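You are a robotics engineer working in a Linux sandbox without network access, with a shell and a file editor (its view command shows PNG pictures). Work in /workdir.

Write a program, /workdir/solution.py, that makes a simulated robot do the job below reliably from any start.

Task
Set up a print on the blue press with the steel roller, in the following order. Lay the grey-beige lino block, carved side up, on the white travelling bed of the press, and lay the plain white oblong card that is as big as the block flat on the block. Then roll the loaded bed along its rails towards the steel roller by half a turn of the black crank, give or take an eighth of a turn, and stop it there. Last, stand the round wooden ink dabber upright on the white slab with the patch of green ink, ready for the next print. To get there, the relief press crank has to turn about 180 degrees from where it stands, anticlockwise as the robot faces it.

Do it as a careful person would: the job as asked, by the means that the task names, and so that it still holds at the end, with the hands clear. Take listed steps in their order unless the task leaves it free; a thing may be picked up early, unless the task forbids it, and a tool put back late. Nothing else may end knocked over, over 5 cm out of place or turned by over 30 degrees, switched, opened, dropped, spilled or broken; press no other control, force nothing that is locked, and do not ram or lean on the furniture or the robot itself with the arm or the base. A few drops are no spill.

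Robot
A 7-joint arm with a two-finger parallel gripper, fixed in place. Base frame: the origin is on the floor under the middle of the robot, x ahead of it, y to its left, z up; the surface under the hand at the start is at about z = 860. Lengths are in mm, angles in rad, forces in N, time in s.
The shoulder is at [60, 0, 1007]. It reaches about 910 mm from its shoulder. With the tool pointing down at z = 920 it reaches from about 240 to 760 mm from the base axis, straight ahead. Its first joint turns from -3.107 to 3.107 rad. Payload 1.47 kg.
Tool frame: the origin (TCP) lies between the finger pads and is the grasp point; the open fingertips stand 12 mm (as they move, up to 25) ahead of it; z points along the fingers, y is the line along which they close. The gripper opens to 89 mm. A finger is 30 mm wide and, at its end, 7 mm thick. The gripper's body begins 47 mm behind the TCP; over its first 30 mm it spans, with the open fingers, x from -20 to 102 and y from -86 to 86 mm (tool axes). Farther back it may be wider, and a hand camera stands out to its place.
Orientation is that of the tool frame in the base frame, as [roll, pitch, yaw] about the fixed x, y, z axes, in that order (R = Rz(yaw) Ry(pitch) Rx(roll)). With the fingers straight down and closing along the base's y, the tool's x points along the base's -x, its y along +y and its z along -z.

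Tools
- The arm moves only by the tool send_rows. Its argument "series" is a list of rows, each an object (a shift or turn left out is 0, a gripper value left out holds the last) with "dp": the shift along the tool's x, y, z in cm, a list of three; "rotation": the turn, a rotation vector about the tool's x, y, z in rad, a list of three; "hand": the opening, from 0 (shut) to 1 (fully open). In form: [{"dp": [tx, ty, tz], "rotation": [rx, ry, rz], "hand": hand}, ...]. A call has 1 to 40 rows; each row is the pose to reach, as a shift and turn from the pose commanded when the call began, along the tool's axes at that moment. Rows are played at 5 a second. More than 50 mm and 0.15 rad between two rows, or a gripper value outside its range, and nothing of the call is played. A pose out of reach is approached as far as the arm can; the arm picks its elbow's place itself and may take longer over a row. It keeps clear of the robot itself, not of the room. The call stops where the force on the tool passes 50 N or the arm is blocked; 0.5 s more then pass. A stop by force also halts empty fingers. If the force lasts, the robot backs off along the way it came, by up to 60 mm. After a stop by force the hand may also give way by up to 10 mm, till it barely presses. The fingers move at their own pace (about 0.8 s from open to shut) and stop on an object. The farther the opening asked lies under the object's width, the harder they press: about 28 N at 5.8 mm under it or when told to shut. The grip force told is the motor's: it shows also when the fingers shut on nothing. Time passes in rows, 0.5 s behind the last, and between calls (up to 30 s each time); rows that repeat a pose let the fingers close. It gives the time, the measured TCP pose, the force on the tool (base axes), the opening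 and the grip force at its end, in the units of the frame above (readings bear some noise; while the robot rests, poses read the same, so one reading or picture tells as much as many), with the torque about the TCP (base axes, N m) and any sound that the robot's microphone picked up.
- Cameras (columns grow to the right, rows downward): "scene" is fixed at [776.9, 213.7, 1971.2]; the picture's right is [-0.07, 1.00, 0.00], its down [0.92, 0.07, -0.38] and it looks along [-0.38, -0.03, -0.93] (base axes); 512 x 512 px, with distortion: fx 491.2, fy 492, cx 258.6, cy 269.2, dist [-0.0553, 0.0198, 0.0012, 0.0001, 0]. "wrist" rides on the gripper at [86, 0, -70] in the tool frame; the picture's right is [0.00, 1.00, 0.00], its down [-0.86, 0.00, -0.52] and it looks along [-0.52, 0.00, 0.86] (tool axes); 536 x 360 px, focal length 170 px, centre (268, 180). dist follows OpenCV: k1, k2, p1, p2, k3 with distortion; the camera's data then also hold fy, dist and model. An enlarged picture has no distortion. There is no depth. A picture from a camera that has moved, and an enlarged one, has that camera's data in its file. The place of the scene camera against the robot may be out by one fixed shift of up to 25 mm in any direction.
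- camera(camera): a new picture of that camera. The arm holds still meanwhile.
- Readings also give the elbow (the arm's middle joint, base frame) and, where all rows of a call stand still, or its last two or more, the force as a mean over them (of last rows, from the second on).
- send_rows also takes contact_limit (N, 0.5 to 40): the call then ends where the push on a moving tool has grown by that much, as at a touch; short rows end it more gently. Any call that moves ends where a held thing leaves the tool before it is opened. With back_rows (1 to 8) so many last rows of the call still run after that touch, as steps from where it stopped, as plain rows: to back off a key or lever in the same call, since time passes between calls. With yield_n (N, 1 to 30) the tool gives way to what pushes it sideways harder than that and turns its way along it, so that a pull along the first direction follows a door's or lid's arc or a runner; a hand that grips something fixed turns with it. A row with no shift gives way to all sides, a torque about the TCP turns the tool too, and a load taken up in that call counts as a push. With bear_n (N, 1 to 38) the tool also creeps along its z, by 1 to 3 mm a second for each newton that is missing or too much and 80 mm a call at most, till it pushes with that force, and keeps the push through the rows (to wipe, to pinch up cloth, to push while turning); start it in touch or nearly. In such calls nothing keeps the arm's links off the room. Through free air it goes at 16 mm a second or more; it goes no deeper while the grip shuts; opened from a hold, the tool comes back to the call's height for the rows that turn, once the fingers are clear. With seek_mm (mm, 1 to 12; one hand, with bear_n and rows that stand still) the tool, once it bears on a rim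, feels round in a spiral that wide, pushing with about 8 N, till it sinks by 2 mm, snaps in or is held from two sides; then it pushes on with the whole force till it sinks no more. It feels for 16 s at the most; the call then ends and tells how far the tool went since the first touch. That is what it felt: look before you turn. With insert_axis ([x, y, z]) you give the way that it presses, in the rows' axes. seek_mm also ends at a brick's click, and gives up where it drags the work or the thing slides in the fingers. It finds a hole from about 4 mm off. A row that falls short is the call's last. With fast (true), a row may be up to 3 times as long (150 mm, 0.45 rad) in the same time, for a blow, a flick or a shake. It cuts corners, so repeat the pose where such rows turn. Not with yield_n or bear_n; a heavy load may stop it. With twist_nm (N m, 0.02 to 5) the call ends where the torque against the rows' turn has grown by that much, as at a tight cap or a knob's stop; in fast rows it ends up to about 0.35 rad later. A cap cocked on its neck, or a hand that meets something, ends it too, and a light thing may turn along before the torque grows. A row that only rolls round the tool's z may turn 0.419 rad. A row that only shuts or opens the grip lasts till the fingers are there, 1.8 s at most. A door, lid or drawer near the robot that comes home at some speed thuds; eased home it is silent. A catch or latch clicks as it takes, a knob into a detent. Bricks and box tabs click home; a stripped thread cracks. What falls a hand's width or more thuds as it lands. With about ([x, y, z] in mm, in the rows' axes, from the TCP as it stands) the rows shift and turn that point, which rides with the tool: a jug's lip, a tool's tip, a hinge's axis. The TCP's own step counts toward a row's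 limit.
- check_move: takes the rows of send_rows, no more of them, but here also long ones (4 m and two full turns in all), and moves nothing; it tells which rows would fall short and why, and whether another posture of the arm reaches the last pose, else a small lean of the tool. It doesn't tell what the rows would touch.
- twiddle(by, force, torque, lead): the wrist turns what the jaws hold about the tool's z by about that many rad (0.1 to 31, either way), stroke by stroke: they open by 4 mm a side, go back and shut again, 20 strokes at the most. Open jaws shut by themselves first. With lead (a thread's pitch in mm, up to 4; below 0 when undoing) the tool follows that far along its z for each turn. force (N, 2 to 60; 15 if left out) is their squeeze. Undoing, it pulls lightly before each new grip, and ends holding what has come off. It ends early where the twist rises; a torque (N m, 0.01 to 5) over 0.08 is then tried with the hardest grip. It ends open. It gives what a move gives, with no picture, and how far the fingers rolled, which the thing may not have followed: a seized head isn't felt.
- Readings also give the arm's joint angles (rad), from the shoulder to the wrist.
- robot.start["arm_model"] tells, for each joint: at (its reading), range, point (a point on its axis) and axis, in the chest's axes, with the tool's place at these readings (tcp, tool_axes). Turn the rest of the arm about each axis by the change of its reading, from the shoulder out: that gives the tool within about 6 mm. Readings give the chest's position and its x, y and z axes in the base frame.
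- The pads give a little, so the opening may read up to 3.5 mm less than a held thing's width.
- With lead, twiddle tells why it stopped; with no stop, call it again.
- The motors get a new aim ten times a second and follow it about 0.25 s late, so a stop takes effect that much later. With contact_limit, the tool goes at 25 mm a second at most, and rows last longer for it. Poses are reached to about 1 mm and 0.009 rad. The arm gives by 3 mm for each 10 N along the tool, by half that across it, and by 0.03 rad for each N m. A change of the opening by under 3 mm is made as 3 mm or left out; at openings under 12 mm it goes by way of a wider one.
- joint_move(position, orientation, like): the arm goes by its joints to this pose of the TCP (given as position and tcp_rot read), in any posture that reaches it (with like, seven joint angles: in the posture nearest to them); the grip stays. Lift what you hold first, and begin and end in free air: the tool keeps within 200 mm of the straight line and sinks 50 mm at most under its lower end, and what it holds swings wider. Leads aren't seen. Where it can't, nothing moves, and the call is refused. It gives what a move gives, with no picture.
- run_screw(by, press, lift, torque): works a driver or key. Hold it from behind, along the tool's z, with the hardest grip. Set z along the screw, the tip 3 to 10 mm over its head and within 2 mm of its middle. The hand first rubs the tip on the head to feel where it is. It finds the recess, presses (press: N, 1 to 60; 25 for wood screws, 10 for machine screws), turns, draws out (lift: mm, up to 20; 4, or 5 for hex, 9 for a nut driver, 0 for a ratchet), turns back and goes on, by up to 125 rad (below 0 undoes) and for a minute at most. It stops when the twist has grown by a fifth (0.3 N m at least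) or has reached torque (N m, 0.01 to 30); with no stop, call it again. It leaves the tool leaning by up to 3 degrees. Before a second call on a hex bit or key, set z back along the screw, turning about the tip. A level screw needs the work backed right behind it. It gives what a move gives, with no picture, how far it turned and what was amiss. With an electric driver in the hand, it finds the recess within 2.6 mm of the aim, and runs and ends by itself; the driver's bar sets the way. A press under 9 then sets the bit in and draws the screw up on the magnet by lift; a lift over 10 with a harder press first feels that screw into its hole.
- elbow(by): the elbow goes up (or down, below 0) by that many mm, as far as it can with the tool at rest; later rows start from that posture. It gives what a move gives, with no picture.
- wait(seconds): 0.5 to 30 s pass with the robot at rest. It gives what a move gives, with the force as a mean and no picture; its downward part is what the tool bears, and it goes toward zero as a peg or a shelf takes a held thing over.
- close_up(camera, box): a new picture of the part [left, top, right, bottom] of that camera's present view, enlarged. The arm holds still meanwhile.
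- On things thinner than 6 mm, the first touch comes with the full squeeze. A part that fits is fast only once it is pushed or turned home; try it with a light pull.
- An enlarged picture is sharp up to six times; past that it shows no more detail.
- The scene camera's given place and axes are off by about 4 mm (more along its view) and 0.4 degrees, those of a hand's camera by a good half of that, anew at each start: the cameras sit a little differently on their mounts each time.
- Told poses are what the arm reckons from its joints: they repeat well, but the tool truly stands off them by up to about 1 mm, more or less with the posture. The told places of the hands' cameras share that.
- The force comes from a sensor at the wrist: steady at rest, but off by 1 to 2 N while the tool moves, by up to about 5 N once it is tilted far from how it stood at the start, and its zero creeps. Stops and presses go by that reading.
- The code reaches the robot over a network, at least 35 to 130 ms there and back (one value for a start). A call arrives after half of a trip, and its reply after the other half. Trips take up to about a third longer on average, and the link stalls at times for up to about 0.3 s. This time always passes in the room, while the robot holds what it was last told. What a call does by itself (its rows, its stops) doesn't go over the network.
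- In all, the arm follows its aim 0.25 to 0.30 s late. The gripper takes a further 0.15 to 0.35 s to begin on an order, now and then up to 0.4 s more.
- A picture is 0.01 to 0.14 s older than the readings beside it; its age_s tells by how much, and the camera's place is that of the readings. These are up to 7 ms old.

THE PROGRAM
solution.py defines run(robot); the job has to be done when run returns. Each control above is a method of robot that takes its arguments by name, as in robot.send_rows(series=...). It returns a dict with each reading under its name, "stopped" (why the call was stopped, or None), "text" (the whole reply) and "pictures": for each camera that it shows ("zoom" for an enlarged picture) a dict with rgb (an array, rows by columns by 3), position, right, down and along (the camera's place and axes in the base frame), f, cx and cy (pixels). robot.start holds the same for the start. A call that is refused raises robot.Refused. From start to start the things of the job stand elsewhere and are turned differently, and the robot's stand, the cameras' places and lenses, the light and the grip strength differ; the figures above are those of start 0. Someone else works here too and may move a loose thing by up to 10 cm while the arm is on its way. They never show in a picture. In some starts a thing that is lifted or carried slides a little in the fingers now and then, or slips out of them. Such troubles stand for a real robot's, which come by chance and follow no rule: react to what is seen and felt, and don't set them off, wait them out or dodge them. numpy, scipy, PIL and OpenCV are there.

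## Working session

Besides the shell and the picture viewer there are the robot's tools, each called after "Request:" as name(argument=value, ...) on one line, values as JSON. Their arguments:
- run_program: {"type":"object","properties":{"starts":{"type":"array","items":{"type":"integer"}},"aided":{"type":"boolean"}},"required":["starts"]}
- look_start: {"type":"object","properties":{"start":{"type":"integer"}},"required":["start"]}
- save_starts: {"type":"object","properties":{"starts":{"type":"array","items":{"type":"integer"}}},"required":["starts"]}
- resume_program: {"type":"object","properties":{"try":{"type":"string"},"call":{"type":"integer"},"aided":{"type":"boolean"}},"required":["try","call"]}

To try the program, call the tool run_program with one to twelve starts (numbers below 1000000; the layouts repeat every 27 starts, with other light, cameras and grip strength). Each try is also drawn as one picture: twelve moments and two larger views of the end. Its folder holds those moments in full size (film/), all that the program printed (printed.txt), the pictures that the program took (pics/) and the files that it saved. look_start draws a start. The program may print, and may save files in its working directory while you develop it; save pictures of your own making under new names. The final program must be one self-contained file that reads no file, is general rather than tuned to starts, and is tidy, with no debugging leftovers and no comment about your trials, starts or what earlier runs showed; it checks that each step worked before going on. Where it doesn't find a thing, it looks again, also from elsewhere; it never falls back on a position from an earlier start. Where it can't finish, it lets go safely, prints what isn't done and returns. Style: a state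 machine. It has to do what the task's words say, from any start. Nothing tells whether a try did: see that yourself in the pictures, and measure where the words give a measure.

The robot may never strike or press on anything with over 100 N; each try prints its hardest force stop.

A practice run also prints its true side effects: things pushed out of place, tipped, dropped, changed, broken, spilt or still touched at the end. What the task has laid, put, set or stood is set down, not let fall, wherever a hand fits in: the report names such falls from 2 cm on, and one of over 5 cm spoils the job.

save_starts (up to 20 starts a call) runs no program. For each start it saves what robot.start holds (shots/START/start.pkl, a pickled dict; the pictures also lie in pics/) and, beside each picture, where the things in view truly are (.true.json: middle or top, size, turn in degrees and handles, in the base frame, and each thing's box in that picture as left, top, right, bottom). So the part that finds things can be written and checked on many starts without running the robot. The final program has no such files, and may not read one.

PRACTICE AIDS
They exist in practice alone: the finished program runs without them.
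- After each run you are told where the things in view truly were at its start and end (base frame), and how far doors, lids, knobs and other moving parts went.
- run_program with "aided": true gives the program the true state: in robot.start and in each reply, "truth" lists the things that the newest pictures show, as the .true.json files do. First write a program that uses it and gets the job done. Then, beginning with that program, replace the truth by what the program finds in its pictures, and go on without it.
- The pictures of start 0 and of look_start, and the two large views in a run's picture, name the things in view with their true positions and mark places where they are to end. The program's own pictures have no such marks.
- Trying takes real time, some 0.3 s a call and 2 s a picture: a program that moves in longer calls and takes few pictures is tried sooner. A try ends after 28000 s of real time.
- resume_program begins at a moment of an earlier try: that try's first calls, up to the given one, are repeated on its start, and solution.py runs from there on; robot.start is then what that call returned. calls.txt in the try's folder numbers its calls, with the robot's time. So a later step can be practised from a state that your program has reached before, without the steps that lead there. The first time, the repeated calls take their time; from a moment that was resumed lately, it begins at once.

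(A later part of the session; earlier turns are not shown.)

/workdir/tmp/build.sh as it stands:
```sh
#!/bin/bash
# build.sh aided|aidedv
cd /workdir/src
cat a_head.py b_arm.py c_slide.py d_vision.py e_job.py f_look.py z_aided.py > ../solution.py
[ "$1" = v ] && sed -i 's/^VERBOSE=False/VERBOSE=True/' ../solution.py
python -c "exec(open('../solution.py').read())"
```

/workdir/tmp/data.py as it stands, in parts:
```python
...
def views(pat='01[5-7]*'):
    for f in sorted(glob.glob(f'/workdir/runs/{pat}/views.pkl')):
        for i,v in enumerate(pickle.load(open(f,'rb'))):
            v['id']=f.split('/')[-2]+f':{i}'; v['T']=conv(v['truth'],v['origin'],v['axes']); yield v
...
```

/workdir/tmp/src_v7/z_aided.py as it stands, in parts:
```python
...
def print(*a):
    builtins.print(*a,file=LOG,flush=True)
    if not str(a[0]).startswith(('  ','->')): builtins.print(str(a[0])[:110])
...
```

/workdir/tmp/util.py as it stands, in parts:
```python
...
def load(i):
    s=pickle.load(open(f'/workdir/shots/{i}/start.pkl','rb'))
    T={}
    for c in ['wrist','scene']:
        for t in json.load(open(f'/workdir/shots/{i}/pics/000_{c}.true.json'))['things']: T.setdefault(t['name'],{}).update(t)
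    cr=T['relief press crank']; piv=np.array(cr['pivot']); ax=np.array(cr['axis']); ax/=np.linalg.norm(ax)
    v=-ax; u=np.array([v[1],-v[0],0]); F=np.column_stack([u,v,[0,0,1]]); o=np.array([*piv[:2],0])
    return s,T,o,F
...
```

```bash
cd /workdir; cat src/f_look.py src/z_aided.py; grep -n -i "square\|fell short\|feel" runs/057_start2062/log.txt | head -60
```

```text
    # ---- looking

    def look(self, point, turn=0.0, distance=290.0):
        """A view of the point from above; `turn` picks the way that the camera faces."""
        paths, costs = [], []
        for yaw, lean, extra in product(rad([0, -30, 30, -60, 60, -100, 100]), rad([13, 30, 48]), (0.0, 60.0)):
            R = upright(QUARTER + turn + yaw, lean)
            paths.append([Way(point - R @ ((distance + extra) * SIGHT + CAMERA), R, FULL_GAP)])
            costs.append(1.5 * abs(yaw) + 1.5 * lean + extra / 200)
        self.approach(paths, costs, "look")
        return self.view()

    def view(self):
        return View(self.robot.camera(camera="wrist")["pictures"]["wrist"], self.arm)

    def close_view(self, view, point, reach):
        """An enlarged picture of what lies within `reach` of the point in the view just taken."""
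        pixels = view.pixels(point + reach * heading(np.arange(8) * np.pi / 4))
        corners = np.clip([pixels.min(0), pixels.max(0)], 0, view.image.shape[1::-1])
        reply = self.robot.close_up(camera="wrist", box=corners.round().astype(int).ravel().tolist())
        return View(reply["pictures"]["zoom"], self.arm)

    def wood(self, view):
        return view.surface((BENCH_LEFT + 10, 430, -350, -125), BENCH_Z)

    def sight(self, view, name, leniency=0.0):
        """The best sighting of the thing on the bench, or None."""
        zone = (BENCH_LEFT + 12, 420, self.edge - 20, -40)
        sightings = LOOKS[name].sightings(view, zone, BENCH_Z, self.wood(view))
        taken = furniture(self.edge)
        if name != "slab" and "slab" in self.places:
            taken.append(standing(self.places["slab"], SLAB_HALF, BENCH_Z, SLAB_THICKNESS))
        return likeliest((one for one in sightings if clearance(taken, at_height(one.pose, BENCH_Z)) > 0), leniency)

    def notice(self, view):
        """Notes the things that the view shows on the bench and that belong there still; gives their names."""
        names = set()
        for name in LOOKS:
            sighting = self.levels.get(name, BENCH_Z) == BENCH_Z and self.sight(view, name)
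            if sighting and apart(sighting.pose, view.eye) < 1.3 * (view.eye[2] - BENCH_Z):
                self.places[name], self.levels[name] = sighting.pose, BENCH_Z
                names.add(name)
                if name == "block":
                    self.carved_side_up = shows_carving(view, sighting.pose, BENCH_Z)
                    view.hide(outline(sighting.pose, SHEET_HALF + 2, BENCH_Z + THICKNESS["block"]))
        if "block" in names and "card" not in names and self.block_is_on_card(margin=25.0):
            covered = LOOKS["card"].sightings(view, around(self.places["block"], 150), BENCH_Z, self.wood(view))
            self.places["card"] = max(covered, key=lambda one: one.match + one.support / 2).pose
        return names

    def locate_on_bench(self, name):
        """Looks at the thing from close by, and searches the bench if it has gone. Tells whether it was found."""
        # From right above, the dabber's handle hides its foot; and being small, it must show twice at one place.
        aside, agreement = ((30, -70, 0), 12.0) if name == "dabber" else (0, 70.0)
        others = [(np.array([x, -260.0, BENCH_Z]), turn) for turn in (0.0, 0.9) for x in (30, -220, 260)]
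        self.levels[name], aimed = BENCH_Z, self.places.pop(name, None)
        for turn in (0.0, 0.5, -0.5) * 5:
            if aimed is not None:
                view = self.look(at_height(aimed, BENCH_Z) + aside, turn)
            elif others:
                view = self.look(*others.pop(0), distance=350.0)
            else:
                break
            if name not in self.notice(view):
                hunch = aimed is None and self.sight(view, name, leniency=0.25)
                aimed = hunch.pose if hunch else None
            elif aimed is None or apart(aimed, self.places[name]) > agreement:
                aimed = self.places.pop(name)
            else:
                self.measure_edge(view, self.places[name][0])
                return True
        return False

    def measure_edge(self, view, x):
        """Measures the bench's edge once more near x, if the camera stood well over the bench."""
        xs = max(x - 200, BENCH_LEFT + 15), x + 200
        edge = spot_bench_edge(view, self.wood(view), xs, (self.edge - 25, self.edge + 25))
        if edge is not None and view.eye[1] > edge + 30:
            self.edges.append(edge)

    def locate_on_bed(self, name):
        """Looks for the block on the bed, or for the card on the block. Tells whether it is there."""
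        middle = np.array([self.bed_x, 0.0, BED_Z])
        for turn in (0.0, 0.8):
            view = self.close_view(self.look(middle - (0, 25, 0), turn), middle, 135.0)
            white = bed_colour(view, self.bed_x - 112)
            if name == "card":
                stack = spot_stack(view, self.places["block"], self.bed_x, white)
                if stack:
                    self.places["card"], self.places["block"] = stack
                    self.levels["card"] = BED_Z + THICKNESS["block"]
                    return True
            else:
                sighting = likeliest(BLOCK_ON_BED.sightings(view, around(middle, 105), BED_Z, white))
                if sighting:
                    self.places["block"], self.levels["block"] = sighting.pose, BED_Z
                    self.carved_side_up = shows_carving(view, sighting.pose, BED_Z)
                    return True
        return False

    def locate_sheet(self, name):
        searches = [self.locate_on_bench, self.locate_on_bed]
        if self.levels.get(name, BENCH_Z) > BENCH_Z:
            searches.reverse()
        if not any(search(name) for search in searches):
            raise GiveUp(f"the {name} is nowhere to be seen")

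    def has_moved(self, name):
        """A last glance from where the hand is: whether the thing seems to have left its place."""
        view, pose, level = self.view(), self.places[name], self.levels[name]
        if name == "dabber":
            found, _, support, seen = max(LOOKS[name].sightings(view, around(pose, 6), level, self.wood(view)),
                                          key=lambda one: one.match)
        else:
            found, support, seen = LOOKS[name].fit(view, pose, level)
        doubted = self.doubts.get(name)
        if seen < 0.3 or (support > 0.5 and apart(found, pose) < 6) or (doubted is not None and apart(doubted, pose) < 4):
            return False
        self.doubts[name] = pose
        return True

    def locate_crank(self):
        """Notes where the bed and the crank that drives it stand."""
        for x, turn in ((-130, 0.0), (-170, 0.6), (-90, -0.6)):
            view = self.look(np.array([x, -120.0, BED_Z]), turn, 310.0)
            bed_x = spot_bed(view)
            if bed_x is not None:
                self.bed_x, self.crank = bed_x, spot_crank(view, self.wood(view), (bed_x - BED_X) / BED_TRAVEL)
                return
        raise GiveUp("the bed can't be made out")

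    def locate_dabber(self):
        """Notes where the slab and the dabber stand."""
        if not self.locate_on_bench("slab"):
            raise GiveUp("the slab is nowhere to be seen")
        if self.visits[self.step, "move_dabber"]:
            slab, level = at_height(self.places["slab"], BENCH_Z + SLAB_THICKNESS), BENCH_Z + SLAB_THICKNESS
            view = self.look(slab + (-50, -60, 0))
            sighting = likeliest(LOOKS["dabber"].sightings(view, around(slab, 65), level, self.wood(view)))
            if sighting:
                self.places["dabber"], self.levels["dabber"] = sighting.pose, level
                return
        if not self.locate_on_bench("dabber"):
            raise GiveUp("the dabber is not seen standing anywhere")


def run(robot):
    Job(robot).run()


np.set_printoptions(precision=1, suppress=True, linewidth=200)
NAMES={'block':'lino block','card':'printing card','slab':'ink slab','dabber':'ink dabber','bed':'relief press bed top'}
import pickle, time, sys, builtins
class Spy:
    def __init__(s,r): s.r=r; s.pics=[]; s.T={}; s.job=None
    def __getattr__(s,n):
        f=getattr(s.r,n)
        if n=='joint_move':
            def g(**k):
                try: return f(**k)
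                except s.r.Refused as e: print('   refused',str(e)[:150]); raise
            return g
        if n not in('camera','close_up'): return f
        def g(**k):
            r=f(**k); T={t['name']:t for t in r.get('truth',[])}; s.T.update(T); a=s.job.arm
            fr=sys._getframe(1); calls=[]
            while fr and fr.f_code.co_name!='run': calls.append(fr.f_code.co_name); fr=fr.f_back
            s.pics.append(dict(pic=list(r['pictures'].values())[0],truth=T,origin=a.origin,axes=a.axes,here=tuple(a.here),gap=a.reply['finger_gap'],step=s.job.step,calls=[c for c in calls if c!='g'],error=a.camera_error.copy(),places=dict(s.job.places),edge=s.job.edge))
            return r
        return g
def told(j,name):
    t=j.robot.T.get(NAMES[name]); p=j.places.get(name); a=j.arm
    s=f"{name} {'-' if p is None else np.r_[p[:2],np.degrees(wrap(p[2],np.pi))]} z{j.levels.get(name,0):.0f}"
    if t and p is not None:
        c=a.axes.T@(np.array(t['centre'])-a.origin); y=rad(t['yaw'])-np.arctan2(a.axes[1,0],a.axes[0,0])
        s+=f" err {np.r_[p[:2]-c[:2],np.degrees(wrap(p[2]-y,np.pi))*(name!='dabber')]} z{t['foot_top_z'][0]:.0f} t{t['tilt']}"
    return s
def frame_err(j):
    t=j.robot.T.get('relief press crank'); a=j.arm
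    if not t: return ''
    v=a.axes.T@-np.array(t['axis']); return f"frame err {(a.axes.T@(np.array(t['pivot'])-a.origin))[:2]} {np.degrees(np.arctan2(-v[0],v[1])):.1f} true crank {t['now']}"
def trace(cls,name,fmt):
    f=getattr(cls,name)
    def g(self,*a,**k):
        r=f(self,*a,**k); s=fmt(self,a,k,r)
        if s: print(s)
        return r
    g.__name__=name; setattr(cls,name,g)
trace(Arm,'try_move',lambda s,a,k,r: f"   move t={s.reply['time_s']:.0f} {s.here.p} err {s.here.p-a[0][-1].p} f {np.array(s.reply['ft_force'])} gap {s.reply['finger_gap']} {str(r)[:60]}" if r and 'changed' not in r or VERBOSE else '')
trace(Arm,'feel_down',lambda s,a,k,r: f"   feel {r} {s.here.p[2]-a[0]:.1f}")
trace(Arm,'swing',lambda s,a,k,r: f"   swing {r} q {s.posture} dq {s.posture-a[1]}" if not r or np.abs(s.posture-a[1]).max()>.35 else '')
trace(Arm,'grip',lambda s,a,k,r: f"   grip {a[0]:.0f} {s.reply['finger_gap']} {s.reply['finger_force']}")
trace(Arm,'approach',lambda s,a,k,r: f"   approach {r}/{len(a[1])} q {s.posture}" if len(a[1][0])>2 or r is None else '')
trace(Job,'locate_on_bench',lambda s,a,k,r: f"  bench {r} {told(s,a[0])} edge {s.edge:.1f} up {s.carved_side_up}"+(' | '+told(s,'card') if a[0]=='block' and r and s.block_is_on_card(25) else ''))
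trace(Job,'locate_on_bed',lambda s,a,k,r: f"  bed {r} {told(s,a[0])} | {told(s,'block') if a[0]=='card' else ''}")
trace(Job,'has_moved',lambda s,a,k,r: f"  MOVED {told(s,a[0])}" if r else '')
trace(Job,'locate_dabber',lambda s,a,k,r: f"  {told(s,'dabber')}")
trace(Job,'locate_crank',lambda s,a,k,r: f"  crank {np.degrees(s.crank):.0f} bed {s.bed_x:.1f} {frame_err(s)}")
trace(Job,'measure_press',lambda s,a,k,r: f"  camera {s.arm.camera_error[:3]} shoulder {s.arm.model.shoulder}")
trace(Job,'survey_bench',lambda s,a,k,r: f"  edge {s.edge:.1f} "+' | '.join(told(s,n) for n in LOOKS))
for n in 'find_sheet clear_card part_sheets slide_sheet lay_sheet check_sheet square_sheet find_crank turn_crank find_dabber move_dabber recover'.split():
    trace(Job,n,lambda s,a,k,r: f"-> {r.__name__} (step {s.step}, t={s.arm.reply['time_s']:.0f})" if r.__name__!='find_sheet' else '')
VERBOSE=False
LOG=open('log.txt','w')
def print(*a):
    builtins.print(*a,file=LOG,flush=True)
    if not str(a[0]).startswith(('  ','->')): builtins.print(str(a[0])[:110])
def run(robot):
    spy=Spy(robot); j=spy.job=Job(spy)
    try: j.run()
    finally: builtins.print(dict((k[1][:6]+str(k[0]),v) for k,v in j.visits.items() if k[1] in MOST_VISITS and v>1)); pickle.dump(spy.pics,open('views.pkl','wb'))
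8:   feel True -0.3
19:-> square_sheet (step 0, t=136)
21:   feel False -3.8
22:   move t=170 [-167.1 -133.9 1004.8] err [ 0.1  0.6 -9.5] f [ 0.  -0.3  0.4] gap 0.0 the arm fell short
23:square_sheet: the arm fell short
27:-> square_sheet (step 0, t=180)
29:   feel False -4.1
30:   move t=215 [-167.1 -133.2 1004.9] err [ 0.2  0.9 -9.4] f [-0.4 -0.2  0.4] gap 0.0 the arm fell short
31:square_sheet: the arm fell short
35:-> square_sheet (step 0, t=224)
37:   feel False -4.5
38:   move t=259 [-166.8 -133.2 1005.3] err [ 0.3  1.2 -9. ] f [-0.2 -0.1  0.4] gap 0.0 the arm fell short
39:square_sheet: the arm fell short
43:-> square_sheet (step 0, t=268)
45:   feel False -3.9
46:   move t=302 [-167.8 -132.5 1004.3] err [ -0.9   1.7 -10. ] f [-0.1 -0.5  0.4] gap 0.0 the arm fell short
47:square_sheet: the arm fell short
51:-> square_sheet (step 0, t=312)
53:   feel False -3.8
54:   move t=347 [-166.9 -135.7 1005.3] err [-0.5  1.1 -9. ] f [-0.3 -0.6  0.6] gap 0.0 the arm fell short
55:square_sheet: the arm fell short
59:-> square_sheet (step 0, t=356)
61:   feel False -4.4
62:   move t=392 [-166.6 -136.5 1005. ] err [ 0.1  0.8 -9.3] f [-0.3 -0.4  0.5] gap 0.0 the arm fell short
63:square_sheet: the arm fell short
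67:-> square_sheet (step 0, t=401)
69:   feel False -3.8
70:   move t=437 [-167.4 -137.8 1006.1] err [-0.9  0.8 -8.2] f [-0.4 -0.2  0.4] gap 0.0 the arm fell short
71:square_sheet: the arm fell short
75:-> square_sheet (step 0, t=446)
```

```bash
cd /workdir; tail -60 runs/057_start2062/calls.txt | cut -c1-260; ls runs/057_start2062 runs/057_start2062/film
```

```text
159 309.9 s check_move
160 311.6 s send_rows
161 311.7 s camera
162 311.8 s close_up
163 315.4 s send_rows
164 316.5 s joint_move
165 316.6 s check_move
166 318.6 s send_rows
167 319.8 s send_rows
168 322.8 s send_rows
169 331.4 s send_rows
170 340.0 s send_rows
171 344.2 s send_rows
172 347.2 s send_rows
173 349.0 s send_rows
174 351.0 s send_rows
175 353.4 s send_rows
176 354.4 s joint_move
177 354.5 s check_move
178 356.3 s send_rows
179 356.4 s camera
180 356.4 s close_up
181 360.1 s send_rows
182 361.2 s joint_move
183 361.3 s check_move
184 363.2 s send_rows
185 364.4 s send_rows
186 367.4 s send_rows
187 376.0 s send_rows
188 384.6 s send_rows
189 389.0 s send_rows
190 392.0 s send_rows
191 393.8 s send_rows
192 395.8 s send_rows
193 398.2 s send_rows
194 399.2 s joint_move
195 399.2 s check_move
196 401.0 s send_rows
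197 401.1 s camera
198 401.2 s close_up
199 404.6 s send_rows
200 405.7 s joint_move
201 405.8 s check_move
202 407.8 s send_rows
203 409.0 s send_rows
204 412.0 s send_rows
205 420.6 s send_rows
206 429.2 s send_rows
207 433.8 s send_rows
208 436.8 s send_rows
209 438.8 s send_rows
210 440.8 s send_rows
211 443.2 s send_rows
212 444.2 s joint_move
213 444.3 s check_move
214 446.1 s send_rows
215 446.1 s camera
216 446.2 s close_up
217 447.4 s send_rows
218 449.9 s send_rows
runs/057_start2062:
calls.txt
film
film.png
log.txt
pics
printed.txt
solution.py
views.pkl

runs/057_start2062/film:
00_0s.png
01_22s.png
02_40s.png
03_65s.png
04_87s.png
05_116s.png
06_143s.png
07_183s.png
08_243s.png
09_304s.png
10_360s.png
11_450s.png
```

```bash
cd /workdir; sed -n 1,36p runs/057_start2062/log.txt; cat tmp/vm.py; cat tmp/mkres.py; cat tmp/p3.py; python - <<'E'
import pickle
v=pickle.load(open('runs/057_start2062/views.pkl','rb'))
for i,x in enumerate(v): print(i,x['calls'][:3], x['here'][0].round(0))
E
```

```text
  crank -0 bed -162.2 frame err [0.1 1.2] 0.1 true crank 0.0
  camera [-0.6  1.4 -0.2] shoulder [-216.4 -676.6 1007. ]
  bench True dabber [-316.  -294.2    0. ] z860 err [-0.6  0.  -0. ] z860 t0 edge -377.2 up True
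  edge -377.2 slab [ 248.9 -209.9   49.3] z860 err [-1.9 -0.8  0.2] z860 t0 | block [   1.  -252.8   85.6] z860 err [-2.4 -0.9 -0.5] z860 t0 | card [-130.  -289.3    0.7] z860 err [-0.5 -0.4 -0.5] z860 t0 | dabber [-316.  -294.2    0. ] z860 err [-0.6  0.  -0. ] z860 t0
  bench True block [   3.3 -251.5   85.7] z860 err [-0.1  0.5 -0.5] z860 t0 edge -377.1 up True | card [-129.7 -288.6    0.6] z860 err [-0.3  0.3 -0.5] z860 t0
-> slide_sheet (step 0, t=40)
   approach 32/84 q [ 0.1  0.1 -0.   2.1  0.5  1.3 -2.4]
   feel True -0.3
  bench True block [  87.4 -360.3   -6.3] z860 err [-0.3 -0.3 -0.5] z860 t0 edge -377.1 up True
-> lay_sheet (step 0, t=73)
   approach 9/16 q [ 0.1 -0.6 -0.4  2.8  0.9  0.6 -0.1]
   grip 0 5.6 26.8
DROP step 0 u 1.00 at [-179.7  -49.4 1041.3]
lay_sheet: the held thing left the tool
   grip 44 44.0 0.3
  bench False block - z860 edge -377.1 up True
  bed True block [-168.3  -61.1    3.2] z946 err [ 0.5 -0.5  0.1] z946 t0 | 
-> check_sheet (step 0, t=136)
-> square_sheet (step 0, t=136)
   approach 4/110 q [ 0.6  0.1  0.1  1.8  0.   1.  -0.1]
   feel False -3.8
   move t=170 [-167.1 -133.9 1004.8] err [ 0.1  0.6 -9.5] f [ 0.  -0.3  0.4] gap 0.0 the arm fell short
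square_sheet: the arm fell short
   grip 44 43.6 0.0
  bed True block [-168.5  -60.9    3.1] z946 err [ 0.3 -0.3  0. ] z946 t0 | 
-> check_sheet (step 0, t=180)
-> square_sheet (step 0, t=180)
   approach 4/110 q [ 0.6  0.1  0.1  1.8  0.   1.  -0.1]
   feel False -4.1
   move t=215 [-167.1 -133.2 1004.9] err [ 0.2  0.9 -9.4] f [-0.4 -0.2  0.4] gap 0.0 the arm fell short
square_sheet: the arm fell short
   grip 44 43.6 0.1
  bed True block [-168.3  -61.1    3.2] z946 err [ 0.5 -0.5  0.1] z946 t0 | 
-> check_sheet (step 0, t=224)
-> square_sheet (step 0, t=224)
   approach 4/110 q [ 0.6  0.1  0.1  1.8  0.   1.  -0.1]
import sys,pickle,cv2,numpy as np
# vm.py out cols scale run:idx,idx ...
out,cols,sc=sys.argv[1],int(sys.argv[2]),float(sys.argv[3]); ims=[]
for a in sys.argv[4:]:
    r,_,ix=a.partition(':'); V=pickle.load(open(f'/workdir/runs/{r}/views.pkl','rb'))
    for i in (map(int,ix.split(',')) if ix else range(len(V))):
        im=cv2.resize(np.ascontiguousarray(V[i]['pic']['rgb'][...,::-1]),None,fx=sc,fy=sc,interpolation=cv2.INTER_AREA if sc<1 else cv2.INTER_CUBIC)
        cv2.putText(im,f'{r[-3:]}:{i}',(3,14),0,0.5,(0,0,255),1); ims.append(im)
h=max(i.shape[0] for i in ims); w=max(i.shape[1] for i in ims)
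M=np.zeros((-(-len(ims)//cols)*h,cols*w,3),np.uint8)
for n,im in enumerate(ims): M[n//cols*h:n//cols*h+im.shape[0],n%cols*w:n%cols*w+im.shape[1]]=im
cv2.imwrite(out,M)
# mkres.py RUN body.py [view index] : builds solution.py that resumes with the frame of RUN; body defines go(job)
import sys,pickle,subprocess,numpy as np
run,body=sys.argv[1:3]; i=int(sys.argv[3]) if len(sys.argv)>3 else -1
n=int(run.split('start')[1])
import os
if not os.path.exists(f'/workdir/shots/{n}/start.pkl'): n%=27
S=pickle.load(open(f'/workdir/shots/{n}/start.pkl','rb'))
V=pickle.load(open(f'/workdir/runs/{run}/views.pkl','rb')); v=dict(V[i]); v['places']={k:x for w in V[:i%len(V)+1] for k,x in w['places'].items()}
subprocess.run('bash /workdir/tmp/build.sh',shell=True,check=True)
def L(x):
    if isinstance(x,dict): return {k:L(y) for k,y in x.items()}
    return np.asarray(x).tolist()
keep={k:L(S[k]) for k in ('arm_model','chest axes','chest position')}
open('/workdir/solution.py','a').write(f'''
def run(robot):
    for k,x in {keep!r}.items():
        if k not in robot.start: robot.start[k]=x
    spy=Spy(robot); j=spy.job=Job(spy)
    j.arm.set_frame(np.array({L(v['origin'])}),np.array({L(v['axes'])})); j.arm.camera_error=np.array({L(v['error'])}); j.arm.gap=robot.start['finger_gap']
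    j.places={{k:np.array(x) for k,x in {L(v['places'])}.items()}}; j.levels={{k:BENCH_Z for k in LOOKS}}; j.edges=[{float(v['edge'])}]; j.crank=j.crank_start=0.; j.bed_x=BED_X; j.step={v['step']}
    try: go(j)
    finally: pickle.dump(spy.pics,open('views.pkl','wb'))
def truth(j):
    j.robot.camera(camera='scene'); j.robot.camera(camera='wrist'); a=j.arm; out=[]
    for n in ('block','card','dabber'):
        t=j.robot.T.get(NAMES[n])
        if t: out.append(f"{{n}} {{np.r_[(a.axes.T@(np.array(t['centre'])-a.origin))[:2],wrap(t['yaw']-np.degrees(np.arctan2(a.axes[1,0],a.axes[0,0])),180)]}} z{{t['foot_top_z']}} t{{t['tilt']}}")
    print('T '+' | '.join(out[:2]))
def carry_on(j,state):
    j.find_press=lambda: state
    j.find_press.__name__='resume'
    j.run()
'''+open(body).read())
def go(j):
    j.visits[0,'find_sheet']+=1; j.places.pop('block',None)
    carry_on(j,j.find_sheet)
0 ['find_press'] [ 398.  241. 1244.]
1 ['view', 'find_press'] [ 398.  241. 1244.]
2 ['view', 'look', 'measure_press'] [   0. -208. 1188.]
3 ['view', 'look', 'measure_press'] [ -91.  -93. 1148.]
4 ['view', 'look', 'measure_press'] [-239.  -93. 1148.]
5 ['view', 'look', 'locate_crank'] [-130. -188. 1169.]
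6 ['view', 'look', 'survey_bench'] [  31. -320. 1172.]
7 ['view', 'look', 'locate_on_bench'] [-286. -432. 1063.]
8 ['view', 'look', 'locate_on_bench'] [   2. -322. 1063.]
9 ['view', 'has_moved', 'try_push'] [ -52. -222.  889.]
10 ['view', 'look', 'locate_on_bench'] [  96. -431. 1062.]
11 ['view', 'has_moved', 'lay_sheet'] [  70. -426.  870.]
12 ['view', 'look', 'locate_on_bench'] [  30. -328. 1122.]
13 ['view', 'look', 'locate_on_bench'] [-220. -327. 1123.]
14 ['view', 'look', 'locate_on_bench'] [ 261. -329. 1122.]
15 ['view', 'look', 'locate_on_bench'] [  84. -303. 1122.]
16 ['view', 'look', 'locate_on_bench'] [-168. -302. 1122.]
17 ['view', 'look', 'locate_on_bench'] [ 285. -323. 1122.]
18 ['view', 'look', 'locate_on_bed'] [-163.  -92. 1147.]
19 ['close_view', 'locate_on_bed', '<genexpr>'] [-163.  -92. 1147.]
20 ['view', 'look', 'locate_on_bed'] [-161.  -93. 1149.]
21 ['close_view', 'locate_on_bed', '<genexpr>'] [-161.  -93. 1149.]
22 ['view', 'look', 'locate_on_bed'] [-161.  -94. 1148.]
23 ['close_view', 'locate_on_bed', '<genexpr>'] [-161.  -94. 1148.]
24 ['view', 'look', 'locate_on_bed'] [-162.  -93. 1148.]
25 ['close_view', 'locate_on_bed', '<genexpr>'] [-162.  -93. 1148.]
26 ['view', 'look', 'locate_on_bed'] [-162.  -93. 1150.]
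27 ['close_view', 'locate_on_bed', '<genexpr>'] [-162.  -93. 1150.]
28 ['view', 'look', 'locate_on_bed'] [-161.  -93. 1149.]
29 ['close_view', 'locate_on_bed', '<genexpr>'] [-161.  -93. 1149.]
30 ['view', 'look', 'locate_on_bed'] [-162.  -93. 1149.]
31 ['close_view', 'locate_on_bed', '<genexpr>'] [-162.  -93. 1149.]
32 ['view', 'look', 'locate_on_bed'] [-163.  -93. 1149.]
33 ['close_view', 'locate_on_bed', '<genexpr>'] [-163.  -93. 1149.]
```

```bash
cd /workdir; awk '$2>130 && $2<182' runs/057_start2062/calls.txt; python tmp/vm.py tmp/m.png 2 1 057_start2062:18,19; grep -n "RUN_UP" src/*.py | head -3; cat tmp/rep.sh; cat tmp/ed.py
```

```text
84 131.0 s send_rows
85 131.1 s camera
86 133.8 s joint_move
87 133.8 s check_move
88 135.6 s send_rows
89 135.7 s camera
90 135.8 s close_up
91 139.4 s send_rows
92 140.5 s joint_move
93 140.6 s check_move
94 142.6 s send_rows
95 143.8 s send_rows
96 146.8 s send_rows
97 155.4 s send_rows
98 164.0 s send_rows
99 167.6 s send_rows
100 170.4 s send_rows
101 172.2 s send_rows
102 174.2 s send_rows
103 176.6 s send_rows
104 177.7 s joint_move
105 177.7 s check_move
106 179.5 s send_rows
107 179.6 s camera
108 179.7 s close_up
src/c_slide.py:7:RUN_UP = 9.0                             # the fingers come down this far behind the edge
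src/c_slide.py:61:    along = np.concatenate([np.full(length.shape, -RUN_UP), length * np.linspace(0, 1, count)], -1)
src/e_job.py:346:            start = shifted(end, -(over + 1 + RUN_UP) * ahead)
#!/bin/bash
# rep.sh run-prefix : short digest of the logs
for d in /workdir/runs/$1*; do echo "== $(basename $d)"; grep -E "camera|crank -?[0-9]|bed (True|False)|False|MOVED|move t=|refused|^[A-Za-z]|dabber \[.*z868|approach None" $d/log.txt | grep -v "^  edge" | cut -c1-170; done
def sub(f,a,b,n=1):
    s=open(f).read(); assert s.count(a)>=1,(f,a); open(f,'w').write(s.replace(a,b) if n==0 else s.replace(a,b,n))
def between(f,a,b,new):
    s=open(f).read(); i=s.index(a); k=s.index(b,i) if b else len(s); open(f,'w').write(s[:i]+new+s[k:])
A,B,C,D,E,F,Z=['/workdir/src/'+f+'.py' for f in 'a_head b_arm c_slide d_vision e_job f_look z_aided'.split()]
```

View /workdir/tmp/m.png

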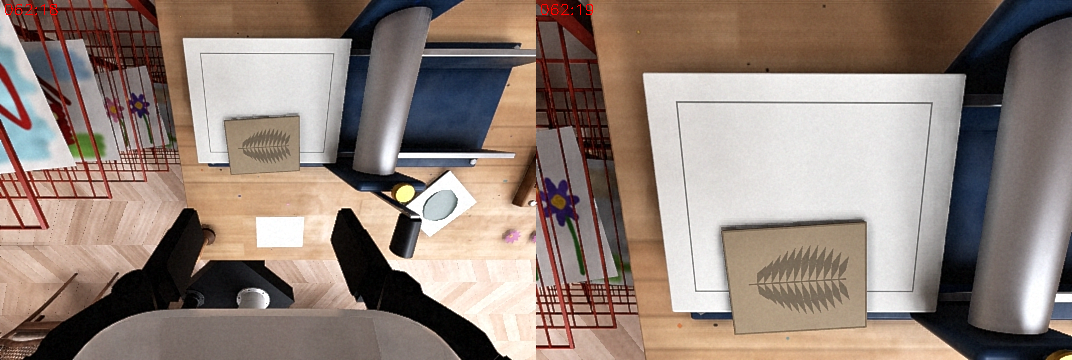

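View /workdir/runs/057_start2062/film.png

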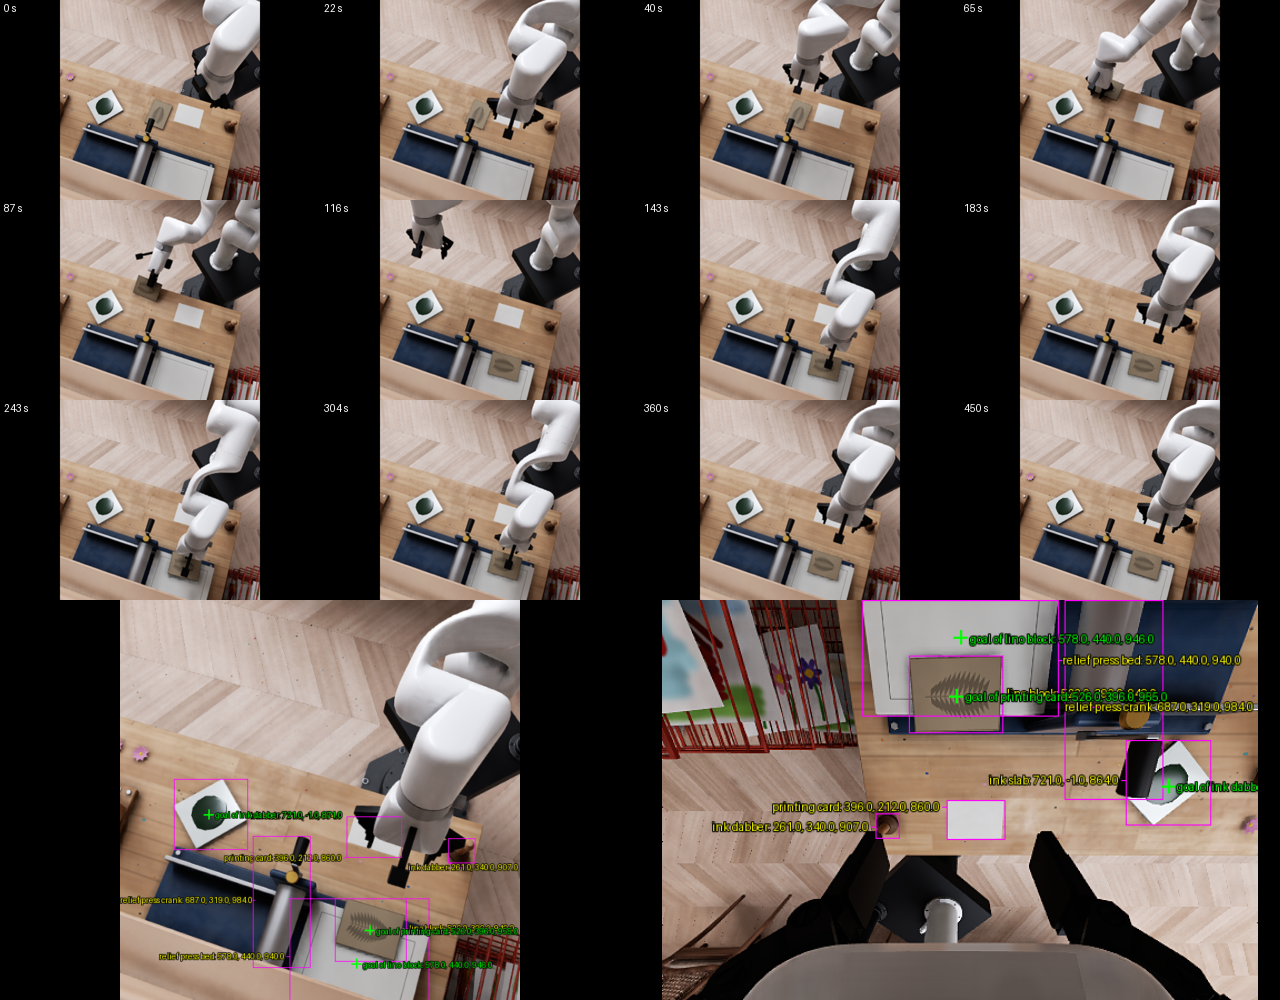

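```bash
cd /workdir; for d in runs/0[2-5]*; do [ -f $d/log.txt ] && n=$(grep -c "> square_sheet" $d/log.txt) && echo "$(basename $d) $n"; done 2>/dev/null | tr '\n' ';'; echo; for d in runs/047* runs/035*; do grep -B2 -A5 "> square_sheet" $d/log.txt | cut -c1-150; done | head -90
```

```text
020_start1107 3;020_start1112 2;022_start1116 1;023_start1122 5;023_start1124 5;023_start1127 2;023_start1129 1;023_start1130 2;031_start2032 6;035_start3027 1;035_start3032 6;047_start3040 1;057_start2062 8;057_start2072 1;
  bed True card [-165.4    0.3   -2.5] z952 | block [-169.3    1.2   -0.5] z946
-> check_sheet (step 1, t=209)
-> square_sheet (step 1, t=209)
   approach 26/110 q [ 1.3  0.6 -0.   1.1  0.3  1.2 -2. ]
   feel True -1.1
  bed True card [-170.1    0.    -1.7] z952 | block [-170.8    1.2    0.3] z946
-> check_sheet (step 1, t=237)
-> find_crank (step 2, t=237)
  bed True card [-167.2   18.2   -0.3] z952 | block [-168.     2.6   -1.3] z946
-> check_sheet (step 1, t=270)
-> square_sheet (step 1, t=270)
   approach 10/100 q [-0.3  0.6  0.   1.1  0.1  1.  -0.3]
   feel True 0.2
  bed True card [-168.4    1.4   -1.3] z952 | block [-168.     1.1   -1.3] z946
-> check_sheet (step 1, t=298)
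-> find_crank (step 2, t=298)
  bed True card [-170.9   -7.2   -7.7] z952 | block [-166.6    1.3   -0.7] z946
-> check_sheet (step 1, t=230)
-> square_sheet (step 1, t=230)
   approach 1/100 q [ 0.3  0.3  0.2  1.7  0.1  0.6 -1.9]
   feel True -0.4
  bed True card [-173.1   -6.5   -4.7] z952 | block [-166.6    4.3   -0.7] z946
-> check_sheet (step 1, t=260)
-> square_sheet (step 1, t=260)
   approach 1/100 q [ 0.3  0.3  0.2  1.7  0.1  0.6 -1.9]
   feel True -0.6
  bed True card [-174.5   -5.3   -2.5] z952 | block [-166.6    5.8   -0.5] z946
-> check_sheet (step 1, t=289)
-> square_sheet (step 1, t=289)
   approach 1/100 q [ 0.5  0.3  0.1  1.7  0.2  0.6 -1.9]
   feel True -0.4
  bed True card [-175.8   -5.2   -0.9] z952 | block [-166.6    8.8   -0.9] z946
-> check_sheet (step 1, t=319)
-> square_sheet (step 1, t=319)
   approach 1/100 q [ 0.5  0.3  0.1  1.7  0.1  0.6 -1.9]
   feel True -0.4
  bed True card [-176.    -3.4   -1.1] z952 | block [-166.6   10.3   -1.1] z946
-> check_sheet (step 1, t=348)
-> square_sheet (step 1, t=348)
   approach 1/100 q [ 0.5  0.3  0.1  1.7  0.1  0.6 -1.9]
   feel True -0.4
  bed True card [-175.6   -0.6   -1.2] z952 | block [-166.6   13.3   -1.2] z946
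-> check_sheet (step 1, t=378)
-> square_sheet (step 1, t=378)
   approach 1/100 q [ 0.5  0.3  0.1  1.7  0.1  0.6 -1.9]
   feel True -0.5
  bed True card [-175.6    2.2   -1.2] z952 | block [-166.6   14.8   -1.2] z946
-> check_sheet (step 1, t=407)
-> find_crank (step 2, t=407)
```

```bash
cd /workdir; sed -n 1,130p src/c_slide.py
```

```text
# ---------------------------------------------------------------- sliding and pinching the flat things
# A sheet (the block or the card) has the pose (x, y, yaw of its long side). A push is (side, bend, length):
# both fingers bear on one edge and drive the sheet along yaw + side * 90 degrees, on an arc of that curvature.

PUSH_BEND = (1 / 150, 1 / 100)           # the tightest arcs for a push on a short and on a long edge
PUSH_LEVER = (3000.0, 2600.0)            # on an arc the fingers bear off the middle by this times the bend
RUN_UP = 9.0                             # the fingers come down this far behind the edge
INSET = 15.0                             # the sheet's middle stays this far within the bench's edge
PINCH_DIP, LAY_DIP = rad(40), rad(42)
PINCH_DEPTH, PINCH_CREEP = 33.0, 5.0     # the sheet ends this much less deep in the fingers as they shut
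FEEL_SHORT = 28.0                        # the support is felt for this much short, in case the sheet has slid


def slid(pose, side, bend, length):
    """Where a push takes the sheet."""
    turn = bend * length
    chord = length * np.sinc(turn / (2 * np.pi))
    course = pose[..., 2] + side * QUARTER + turn / 2
    return np.stack([pose[..., 0] + chord * np.cos(course), pose[..., 1] + chord * np.sin(course),
                     pose[..., 2] + turn], -1)


def length_to(pose, side, bend, y):
    """How long a push must be to bring the sheet's middle forward to y; NaN where it never does."""
    course = pose[..., 2] + side * QUARTER
    with np.errstate(invalid="ignore"):
        arrival = -np.arccos(np.cos(course) - bend * (y - pose[..., 1]))
        return (wrap(arrival - course) * np.sign(bend)) / np.abs(bend)


class Stance:
    """A way to hold the hand for a push along x: its orientation, its opening, and how little it is liked."""

    def __init__(self, R, gap, cost):
        self.R, self.gap, self.cost = R, gap, cost
        self.offset = {name: pushing_offset(R, gap, heading(0.0), thickness)
                       for name, thickness in THICKNESS.items()}
        self.toes = np.array([(x, side * (gap / 2 + out), tip_length(gap) - back)
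                              for x in range(-16, 17, 8) for side in (-1, 1) for out, back in ((6, 0), (13, 10))])

    def poses(self, name, track, side, bend):
        """The tool's poses [..., step] as it pushes a sheet along `track` with its fingertips on the bench."""
        side, bend = np.asarray(side)[..., None], np.asarray(bend)[..., None]
        contact = np.stack(np.broadcast_arrays(-SHEET_HALF[side % 2], -np.take(PUSH_LEVER, side % 2) * bend, 0), -1)
        frames = yawed(track[..., 2] + side * QUARTER)
        p = track * (1, 1, 0) + BENCH_Z * UP + (frames @ (contact + self.offset[name])[..., None])[..., 0]
        return p, frames @ self.R


# With the fingers side by side, the hand stands upright or leans over the sheet. For narrow places the fingers
# are shut, and to get under the crank the hand leans aside.
STANCES = sorted([Stance(R, 36.0, 0.5 * lean) for lean in rad([0, 20, 35, 48])
                  for R in (upright(0.0, -lean), upright(np.pi, lean))]
                 + [Stance(leaning(QUARTER, aside) @ flatwise(0.0, QUARTER, side), 0.0, 0.8 + 3 * abs(aside))
                    for aside in rad([0, -32, 32]) for side in (1, -1)], key=lambda stance: stance.cost)


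def push_track(pose, side, bend, length, count):
    """Poses [..., count + 1] along pushes, the first of them a run-up behind the sheet."""
    side, bend, length = (np.asarray(value)[..., None] for value in (side, bend, length))
    along = np.concatenate([np.full(length.shape, -RUN_UP), length * np.linspace(0, 1, count)], -1)
    return slid(pose[..., None, :], side, np.where(along < 0, 0, bend), along)


class Pinch:
    """A hold on a sheet's near long edge, and the poses that hinge it up or down about its far edge."""

    def __init__(self, name, camera_side, offset, depth):
        self.thickness, self.camera_side, self.offset, self.depth = THICKNESS[name], camera_side, offset, depth

    @staticmethod
    def at_edge(pose, edge, camera_side):
        """For sheets over the bench's edge: the hand's course, its offset to the left, and the depth it gets."""
        skew = wrap(pose[..., 2], np.pi)
        least = 12.0 if camera_side < 0 else -25.0      # on the right, the camera must miss the press's side frame
        offset = np.clip(25 * skew / rad(15), least, 25.0)
        overhang = (SHEET_HALF[1] - (pose[..., 1] - edge) / np.cos(skew)
                    + offset * np.tan(skew) - 16 * np.abs(np.tan(skew)))
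        return skew + QUARTER, offset, np.minimum((overhang - 3) / np.cos(PINCH_DIP), PINCH_DEPTH)

    @staticmethod
    def is_possible(pose, edge, camera_side, spare=0.0):
        """Whether enough of the sheet stands over the edge; `spare` (0 to 1) leaves room for a push's error."""
        course, _, depth = Pinch.at_edge(pose, edge, camera_side)
        return ((depth >= 27 + 4 * spare) & (pose[..., 1] - edge >= 2 + 11 * spare)
                & (np.abs(course - QUARTER) <= rad(61 - 7 * spare)))

    def hinged(self, middle, course, dip, slope, gap):
        """The lower finger bears the near edge of a sheet that rises by `slope` from where it lay at `middle`."""
        ahead, left = heading(course), heading(course + QUARTER)
        edge = (middle + SHEET_HALF[1] * ahead + self.offset * left
                - 2 * SHEET_HALF[1] * (np.cos(slope) * ahead - np.sin(slope) * UP))
        along, across = np.cos(dip) * ahead - np.sin(dip) * UP, np.sin(dip) * ahead + np.cos(dip) * UP
        return Way(edge + (self.depth - tip_length(gap)) * along + gap / 2 * across,
                   flatwise(course, dip, self.camera_side), gap)

    def held(self, middle, course, dip):
        """The shut hand holds the sheet with its far edge where it would be if it lay at `middle`."""
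        return self.hinged(middle, course, dip, dip, self.thickness)._replace(gap=0.0)

    def rim(self):
        """Points round the held sheet, in the tool's frame."""
        tcp, R, _ = self.held(np.zeros(3), QUARTER, 0.0)
        return (outline((0, 0, 0), SHEET_HALF, 0.0) - tcp) @ R

    def pick_up(self, middle, course):
        """The ways down in front of the bench, and those that get under the sheet and hinge it up."""
        wide = (self.thickness + 9 + self.depth * np.sin(PINCH_DIP)) / np.cos(PINCH_DIP)
        narrow, ahead = self.thickness + 14, heading(course)
        under = self.hinged(middle, course, PINCH_DIP, 0.0, wide)
        before = shifted(under, -40 * ahead - 4 * UP)
        top = PINCH_DIP - 7 / (2 * SHEET_HALF[1])
        lift = [self.hinged(middle, course, PINCH_DIP, t * top, np.interp(t, (0.15, 1), (wide, narrow)))
                for t in np.linspace(0, 1, 7)]
        raised = shifted(self.held(middle, course, PINCH_DIP), 2 * ahead + 4 * UP)._replace(gap=narrow)
        return [shifted(before, 100 * UP), before], [shifted(under, -4 * UP), *lift, raised]

    def let_down(self, middle, course):
        """From where the far edge touches: the ways that open, lower the near edge and draw out."""
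        gap, back = 36.0, -heading(course)
        first = LAY_DIP - (gap - self.thickness) / (4 * SHEET_HALF[1])
        last = np.arcsin((2 + 7 * np.cos(LAY_DIP) + self.depth * np.sin(LAY_DIP)) / (2 * SHEET_HALF[1]))
        ways = [self.hinged(middle, course, LAY_DIP, slope, gap) for slope in np.linspace(first, last, 4)]
        return ways + [shifted(ways[-1], out * back + up * UP) for out, up in ((32, 0), (40, 25), (55, 45))]


class Transfer:
    """The ways that take a sheet from `pose` at the bench's edge to `end`, where the hand's course is `end_course`.

    It is carried along the lane y = `lane`, with its far edge at the height z and tilted by `dip`.
```

```bash
cd /workdir; grep -n -A22 "def square_sheet" runs/035_start3032/solution.py; grep -B3 -A6 "> square_sheet" runs/057_start2072/log.txt; ls -t tmp/*.py | head -40; ls runs | sed -n '/^036/,/^047/p' | tr '\n' ' '
```

```text
1441:    def square_sheet(self):
1442-        """Pushes the side that stands over back to where it belongs, with shut fingers."""
1443-        arm, (over, course, spot) = self.arm, self.misfit()
1444-        ahead = heading(course)
1445-        hands = [(leaning(course + QUARTER, aside) @ leaning(course, CHAMFER * (k % 2) - overhang)
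1446-                  @ upright(course + k * QUARTER), 1.5 * abs(aside) + 2.5 * overhang + 0.3 * (k % 2 == 0))
1447-                 for aside, overhang, k in product(rad([0, -18, 18, -32, 32]), rad([4, 12, 20, 28, 36]), range(4))]
1448-        paths = []
1449-        for R, _ in hands:
1450-            end = Way(spot + 1.5 * UP + pushing_offset(R, 0.0, ahead, 5.0) + 2.5 * ahead, R, 0.0)
1451-            start = shifted(end, -(over + 2.5 + RUN_UP) * ahead)
1452-            above = shifted(start, 40 * UP)
1453-            paths.append([above, start, end, shifted(end, -6 * ahead), above])
1454-        index = self.approach(paths, [cost for _, cost in hands], f"square the {self.sheet}", self.boxes(self.sheet))
1455-        above, start, end, off, _ = paths[index]
1456-        arm.move([shifted(start, 14 * UP)])
1457-        touched = arm.feel_down(start.p[2] - 1.5, 4.0, 3.0)
1458-        rise = (arm.here.p - start.p)[2]
1459-        if touched and rise > 2.5:
1460-            raise Trouble("the fingers came down on something")
1461-        level = (1.5 + rise if touched else 0.0) * UP
1462-        arm.move([shifted(way, level) for way in (start, end)], step=0.9)      # a brisk push tips the card up
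1463-        arm.move([shifted(off, level), above], step=10.0)
  bench False block - z860 edge -378.1 up True
  bed True block [-175.7  -57.8    1.7] z946 err [ 0.8 -0.3 -0.3] z946 t0 | 
-> check_sheet (step 0, t=134)
-> square_sheet (step 0, t=134)
   approach 4/110 q [ 0.5 -0.   0.1  2.   0.   1.  -0.2]
   feel False -3.8
  bed True block [-175.   -13.     0.9] z946 err [ 0.8 -0.1 -0.2] z946 t0 | 
-> check_sheet (step 0, t=174)
  bench True card [-130.2 -289.5    0.7] z860 err [ 0.1  0.6 -0.3] z860 t0 edge -378.3 up True
-> slide_sheet (step 1, t=180)
tmp/t3.py
tmp/t7.py
tmp/t6.py
tmp/cov.py
tmp/t5.py
tmp/p4.py
tmp/t4.py
tmp/t2.py
tmp/t1.py
tmp/sol_047.py
tmp/p3.py
tmp/t9.py
tmp/p2.py
tmp/v4.py
tmp/v3.py
tmp/v0.py
tmp/v2.py
tmp/v1.py
tmp/bench.py
tmp/bench0.py
tmp/p1.py
tmp/mkres.py
tmp/z_drop.py
tmp/off.py
tmp/sim.py
tmp/e4.py
tmp/e3.py
tmp/d_fit.py
tmp/e2.py
tmp/z_probe3.py
tmp/st2.py
tmp/z_probe2.py
tmp/e1.py
tmp/st.py
tmp/sol_022.py
tmp/z_probe.py
tmp/t8.py
tmp/z_cal.py
tmp/vis.py
tmp/t.py
```

```bash
cd /workdir; cat tmp/p1.py; echo ----; cat tmp/p2.py; ls runs | grep -E "^03[6-9]|^04[0-6]"; for d in runs/036* runs/037* runs/038*; do echo == $d; cut -c1-170 $d/log.txt | head -50; done
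```

```text
def go(j):
    arm=j.arm
    planner=SlidePlanner('block',j.fixed_boxes(),[b for n,b in zip(j.places,j.loose_boxes()) if 0],j.edge,None)
    card=j.places.pop('card')
    push=(2,1e-6,95.)
    paths,costs=j.push_paths(planner,push)
    j.rise(); index=arm.approach(j.boxes('block'),paths,costs)
    way_in, stroke, way_out = paths[index][:3], paths[index][3:-4], paths[index][-4:]
    arm.move(way_in[1:]); free=arm.reply['ft_force'][2]
    arm.feel_down(stroke[0].p[2],5.,3.); truth(j)
    for a,b in((0,3),(2,5),(4,7),(6,10)):
        arm.scrape(stroke[a:b],free+PRESS); print(f"F {arm.reply[chr(102)+chr(116)+chr(95)+chr(102)+chr(111)+chr(114)+chr(99)+chr(101)]}"); truth(j)
    arm.move(way_out); truth(j)
PRESS=12.
----
def go(j):
    arm=j.arm; j.levels['block']=BED_Z; j.step=1
    j.locate_on_bed('card')
    for k,ov in TESTS:
        over,course,spot=j.misfit(); ahead=heading(course)
        R=leaning(course,-rad(ov))@upright(course+k*QUARTER)
        end = Way(spot + 1.5 * UP + pushing_offset(R, 0.0, ahead, 5.0) + 2.5 * ahead, R, 0.0)
        start = shifted(end, -(over + 2.5 + RUN_UP) * ahead); above=shifted(start,40*UP)
        try: j.approach([[above,start,end,above]],[0],'x',j.boxes('card'))
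        except Trouble: print('no way',); continue
        arm.move([shifted(start, 14 * UP)]); arm.feel_down(start.p[2] - 1.5, 4.0, 3.0); rise=(arm.here.p-start.p)[2]; level=(1.5+rise)*UP
        print(f'k {k} ov {ov} over {over:.1f} course {np.degrees(course):.0f}')
        arm.move([shifted(start,level)])
        for t in (.6,.8,1):
            arm.move([Way(start.p+level+t*(end.p-start.p),R,0.)],step=0.9); truth(j)
        arm.move([shifted(end,level-6*ahead),above],step=10.)
        j.locate_on_bed('card'); truth(j)
TESTS=[(0,-10),(2,-10),(0,-20),(2,-20),(2,4)]
044_start3032
045_start3032
046_start2051
== runs/036*
== runs/037*
== runs/038*cut: 'runs/036*/log.txt': No such file or directory
cut: 'runs/037*/log.txt': No such file or directory
cut: 'runs/038*/log.txt': No such file or directory
```

```bash
cd /workdir; for d in runs/044* runs/045*; do echo == $d; cut -c1-170 $d/log.txt | head -60; done; cat tmp/z_cal.py | head -40
```

```text
== runs/044_start3032
  bed True card [-170.9   -7.1   -7.7] z952 err [-0.8 -0.4  0.3] z952 t0 | block [-166.6    1.3   -0.7] z946 err [-1.5  0.2 -0.7] z946 t0
   approach None/1 q [ 0.4  0.1  0.1  1.5  0.1  1.4 -0.3]
no way
   approach None/1 q [ 0.4  0.1  0.1  1.5  0.1  1.4 -0.3]
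no way
   approach None/1 q [ 0.4  0.1  0.1  1.5  0.1  1.4 -0.3]
no way
== runs/045_start3032
  bed True card [-171.    -6.7   -7.7] z952 err [-0.9 -0.   0.3] z952 t0 | block [-166.6    1.3   -0.7] z946 err [-1.5  0.2 -0.7] z946 t0
   approach 0/1 q [ 0.5  0.5  0.1  1.2 -0.   1.2 -0.2]
   feel True -0.7
k 0 ov -10 over 15.0 course 89
T block [-165.1    1.1   -0. ] z[946.0, 952.0] t0 | card [-170.1   -1.    -5. ] z[952.0, 953.0] t0
T block [-165.1    1.1   -0. ] z[946.0, 952.0] t0 | card [-170.8    2.5   -3. ] z[952.0, 953.0] t0
T block [-165.8    1.8   -0. ] z[946.0, 952.0] t0 | card [-170.8    6.7   -2. ] z[952.0, 953.0] t0
  bed True card [-171.7    5.8   -1.6] z952 err [-0.9 -1.   0.4] z952 t0 | block [-166.6    1.3   -0.6] z946 err [-0.8 -0.5 -0.6] z946 t0
T block [-165.8    1.8   -0. ] z[946.0, 952.0] t0 | card [-170.8    6.7   -2. ] z[952.0, 953.0] t0
   approach None/1 q [ 0.4  0.1  0.1  1.5  0.1  1.4 -0.3]
no way
   approach None/1 q [ 0.4  0.1  0.1  1.5  0.1  1.4 -0.3]
no way
   approach None/1 q [ 0.4  0.1  0.1  1.5  0.1  1.4 -0.3]
no way
   approach None/1 q [ 0.4  0.1  0.1  1.5  0.1  1.4 -0.3]
no way

def run(robot):
    spy=Spy(robot); j=spy.job=Job(spy); a=j.arm
    try:
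        j.find_press(); print('coarse',frame_err(j))
        T={t['name']:t for t in robot.start['truth']}; T.update(spy.T)
        y=rad(T[NAMES['bed']]['yaw']); t=T['relief press crank']
        if heading(y+QUARTER)@t['axis']>0: y+=np.pi
        for k,(p,turn,d) in enumerate((((0,-140,BED_Z),0,330),((-163,-50,BED_Z),0,290),((-150,-60,BED_Z),1.6,290),((-180,-60,BED_Z),-1.6,290),((30,-250,BENCH_Z),0,400))):
            j.look(np.array(p,float),turn,d)
            if not k: a.set_frame(at_height(t['pivot'],0),yawed(y))
        for n,turns in (('card',(-1.65,0,1.65)),('block',(0,)),('slab',(0,))):
            c=a.axes.T@(np.array(spy.T.get(NAMES[n],T.get(NAMES[n]))['centre'])-a.origin)
            for turn in turns: j.look(at_height(c,BENCH_Z),turn)
    finally: pickle.dump(spy.pics,open('views.pkl','wb'))
```

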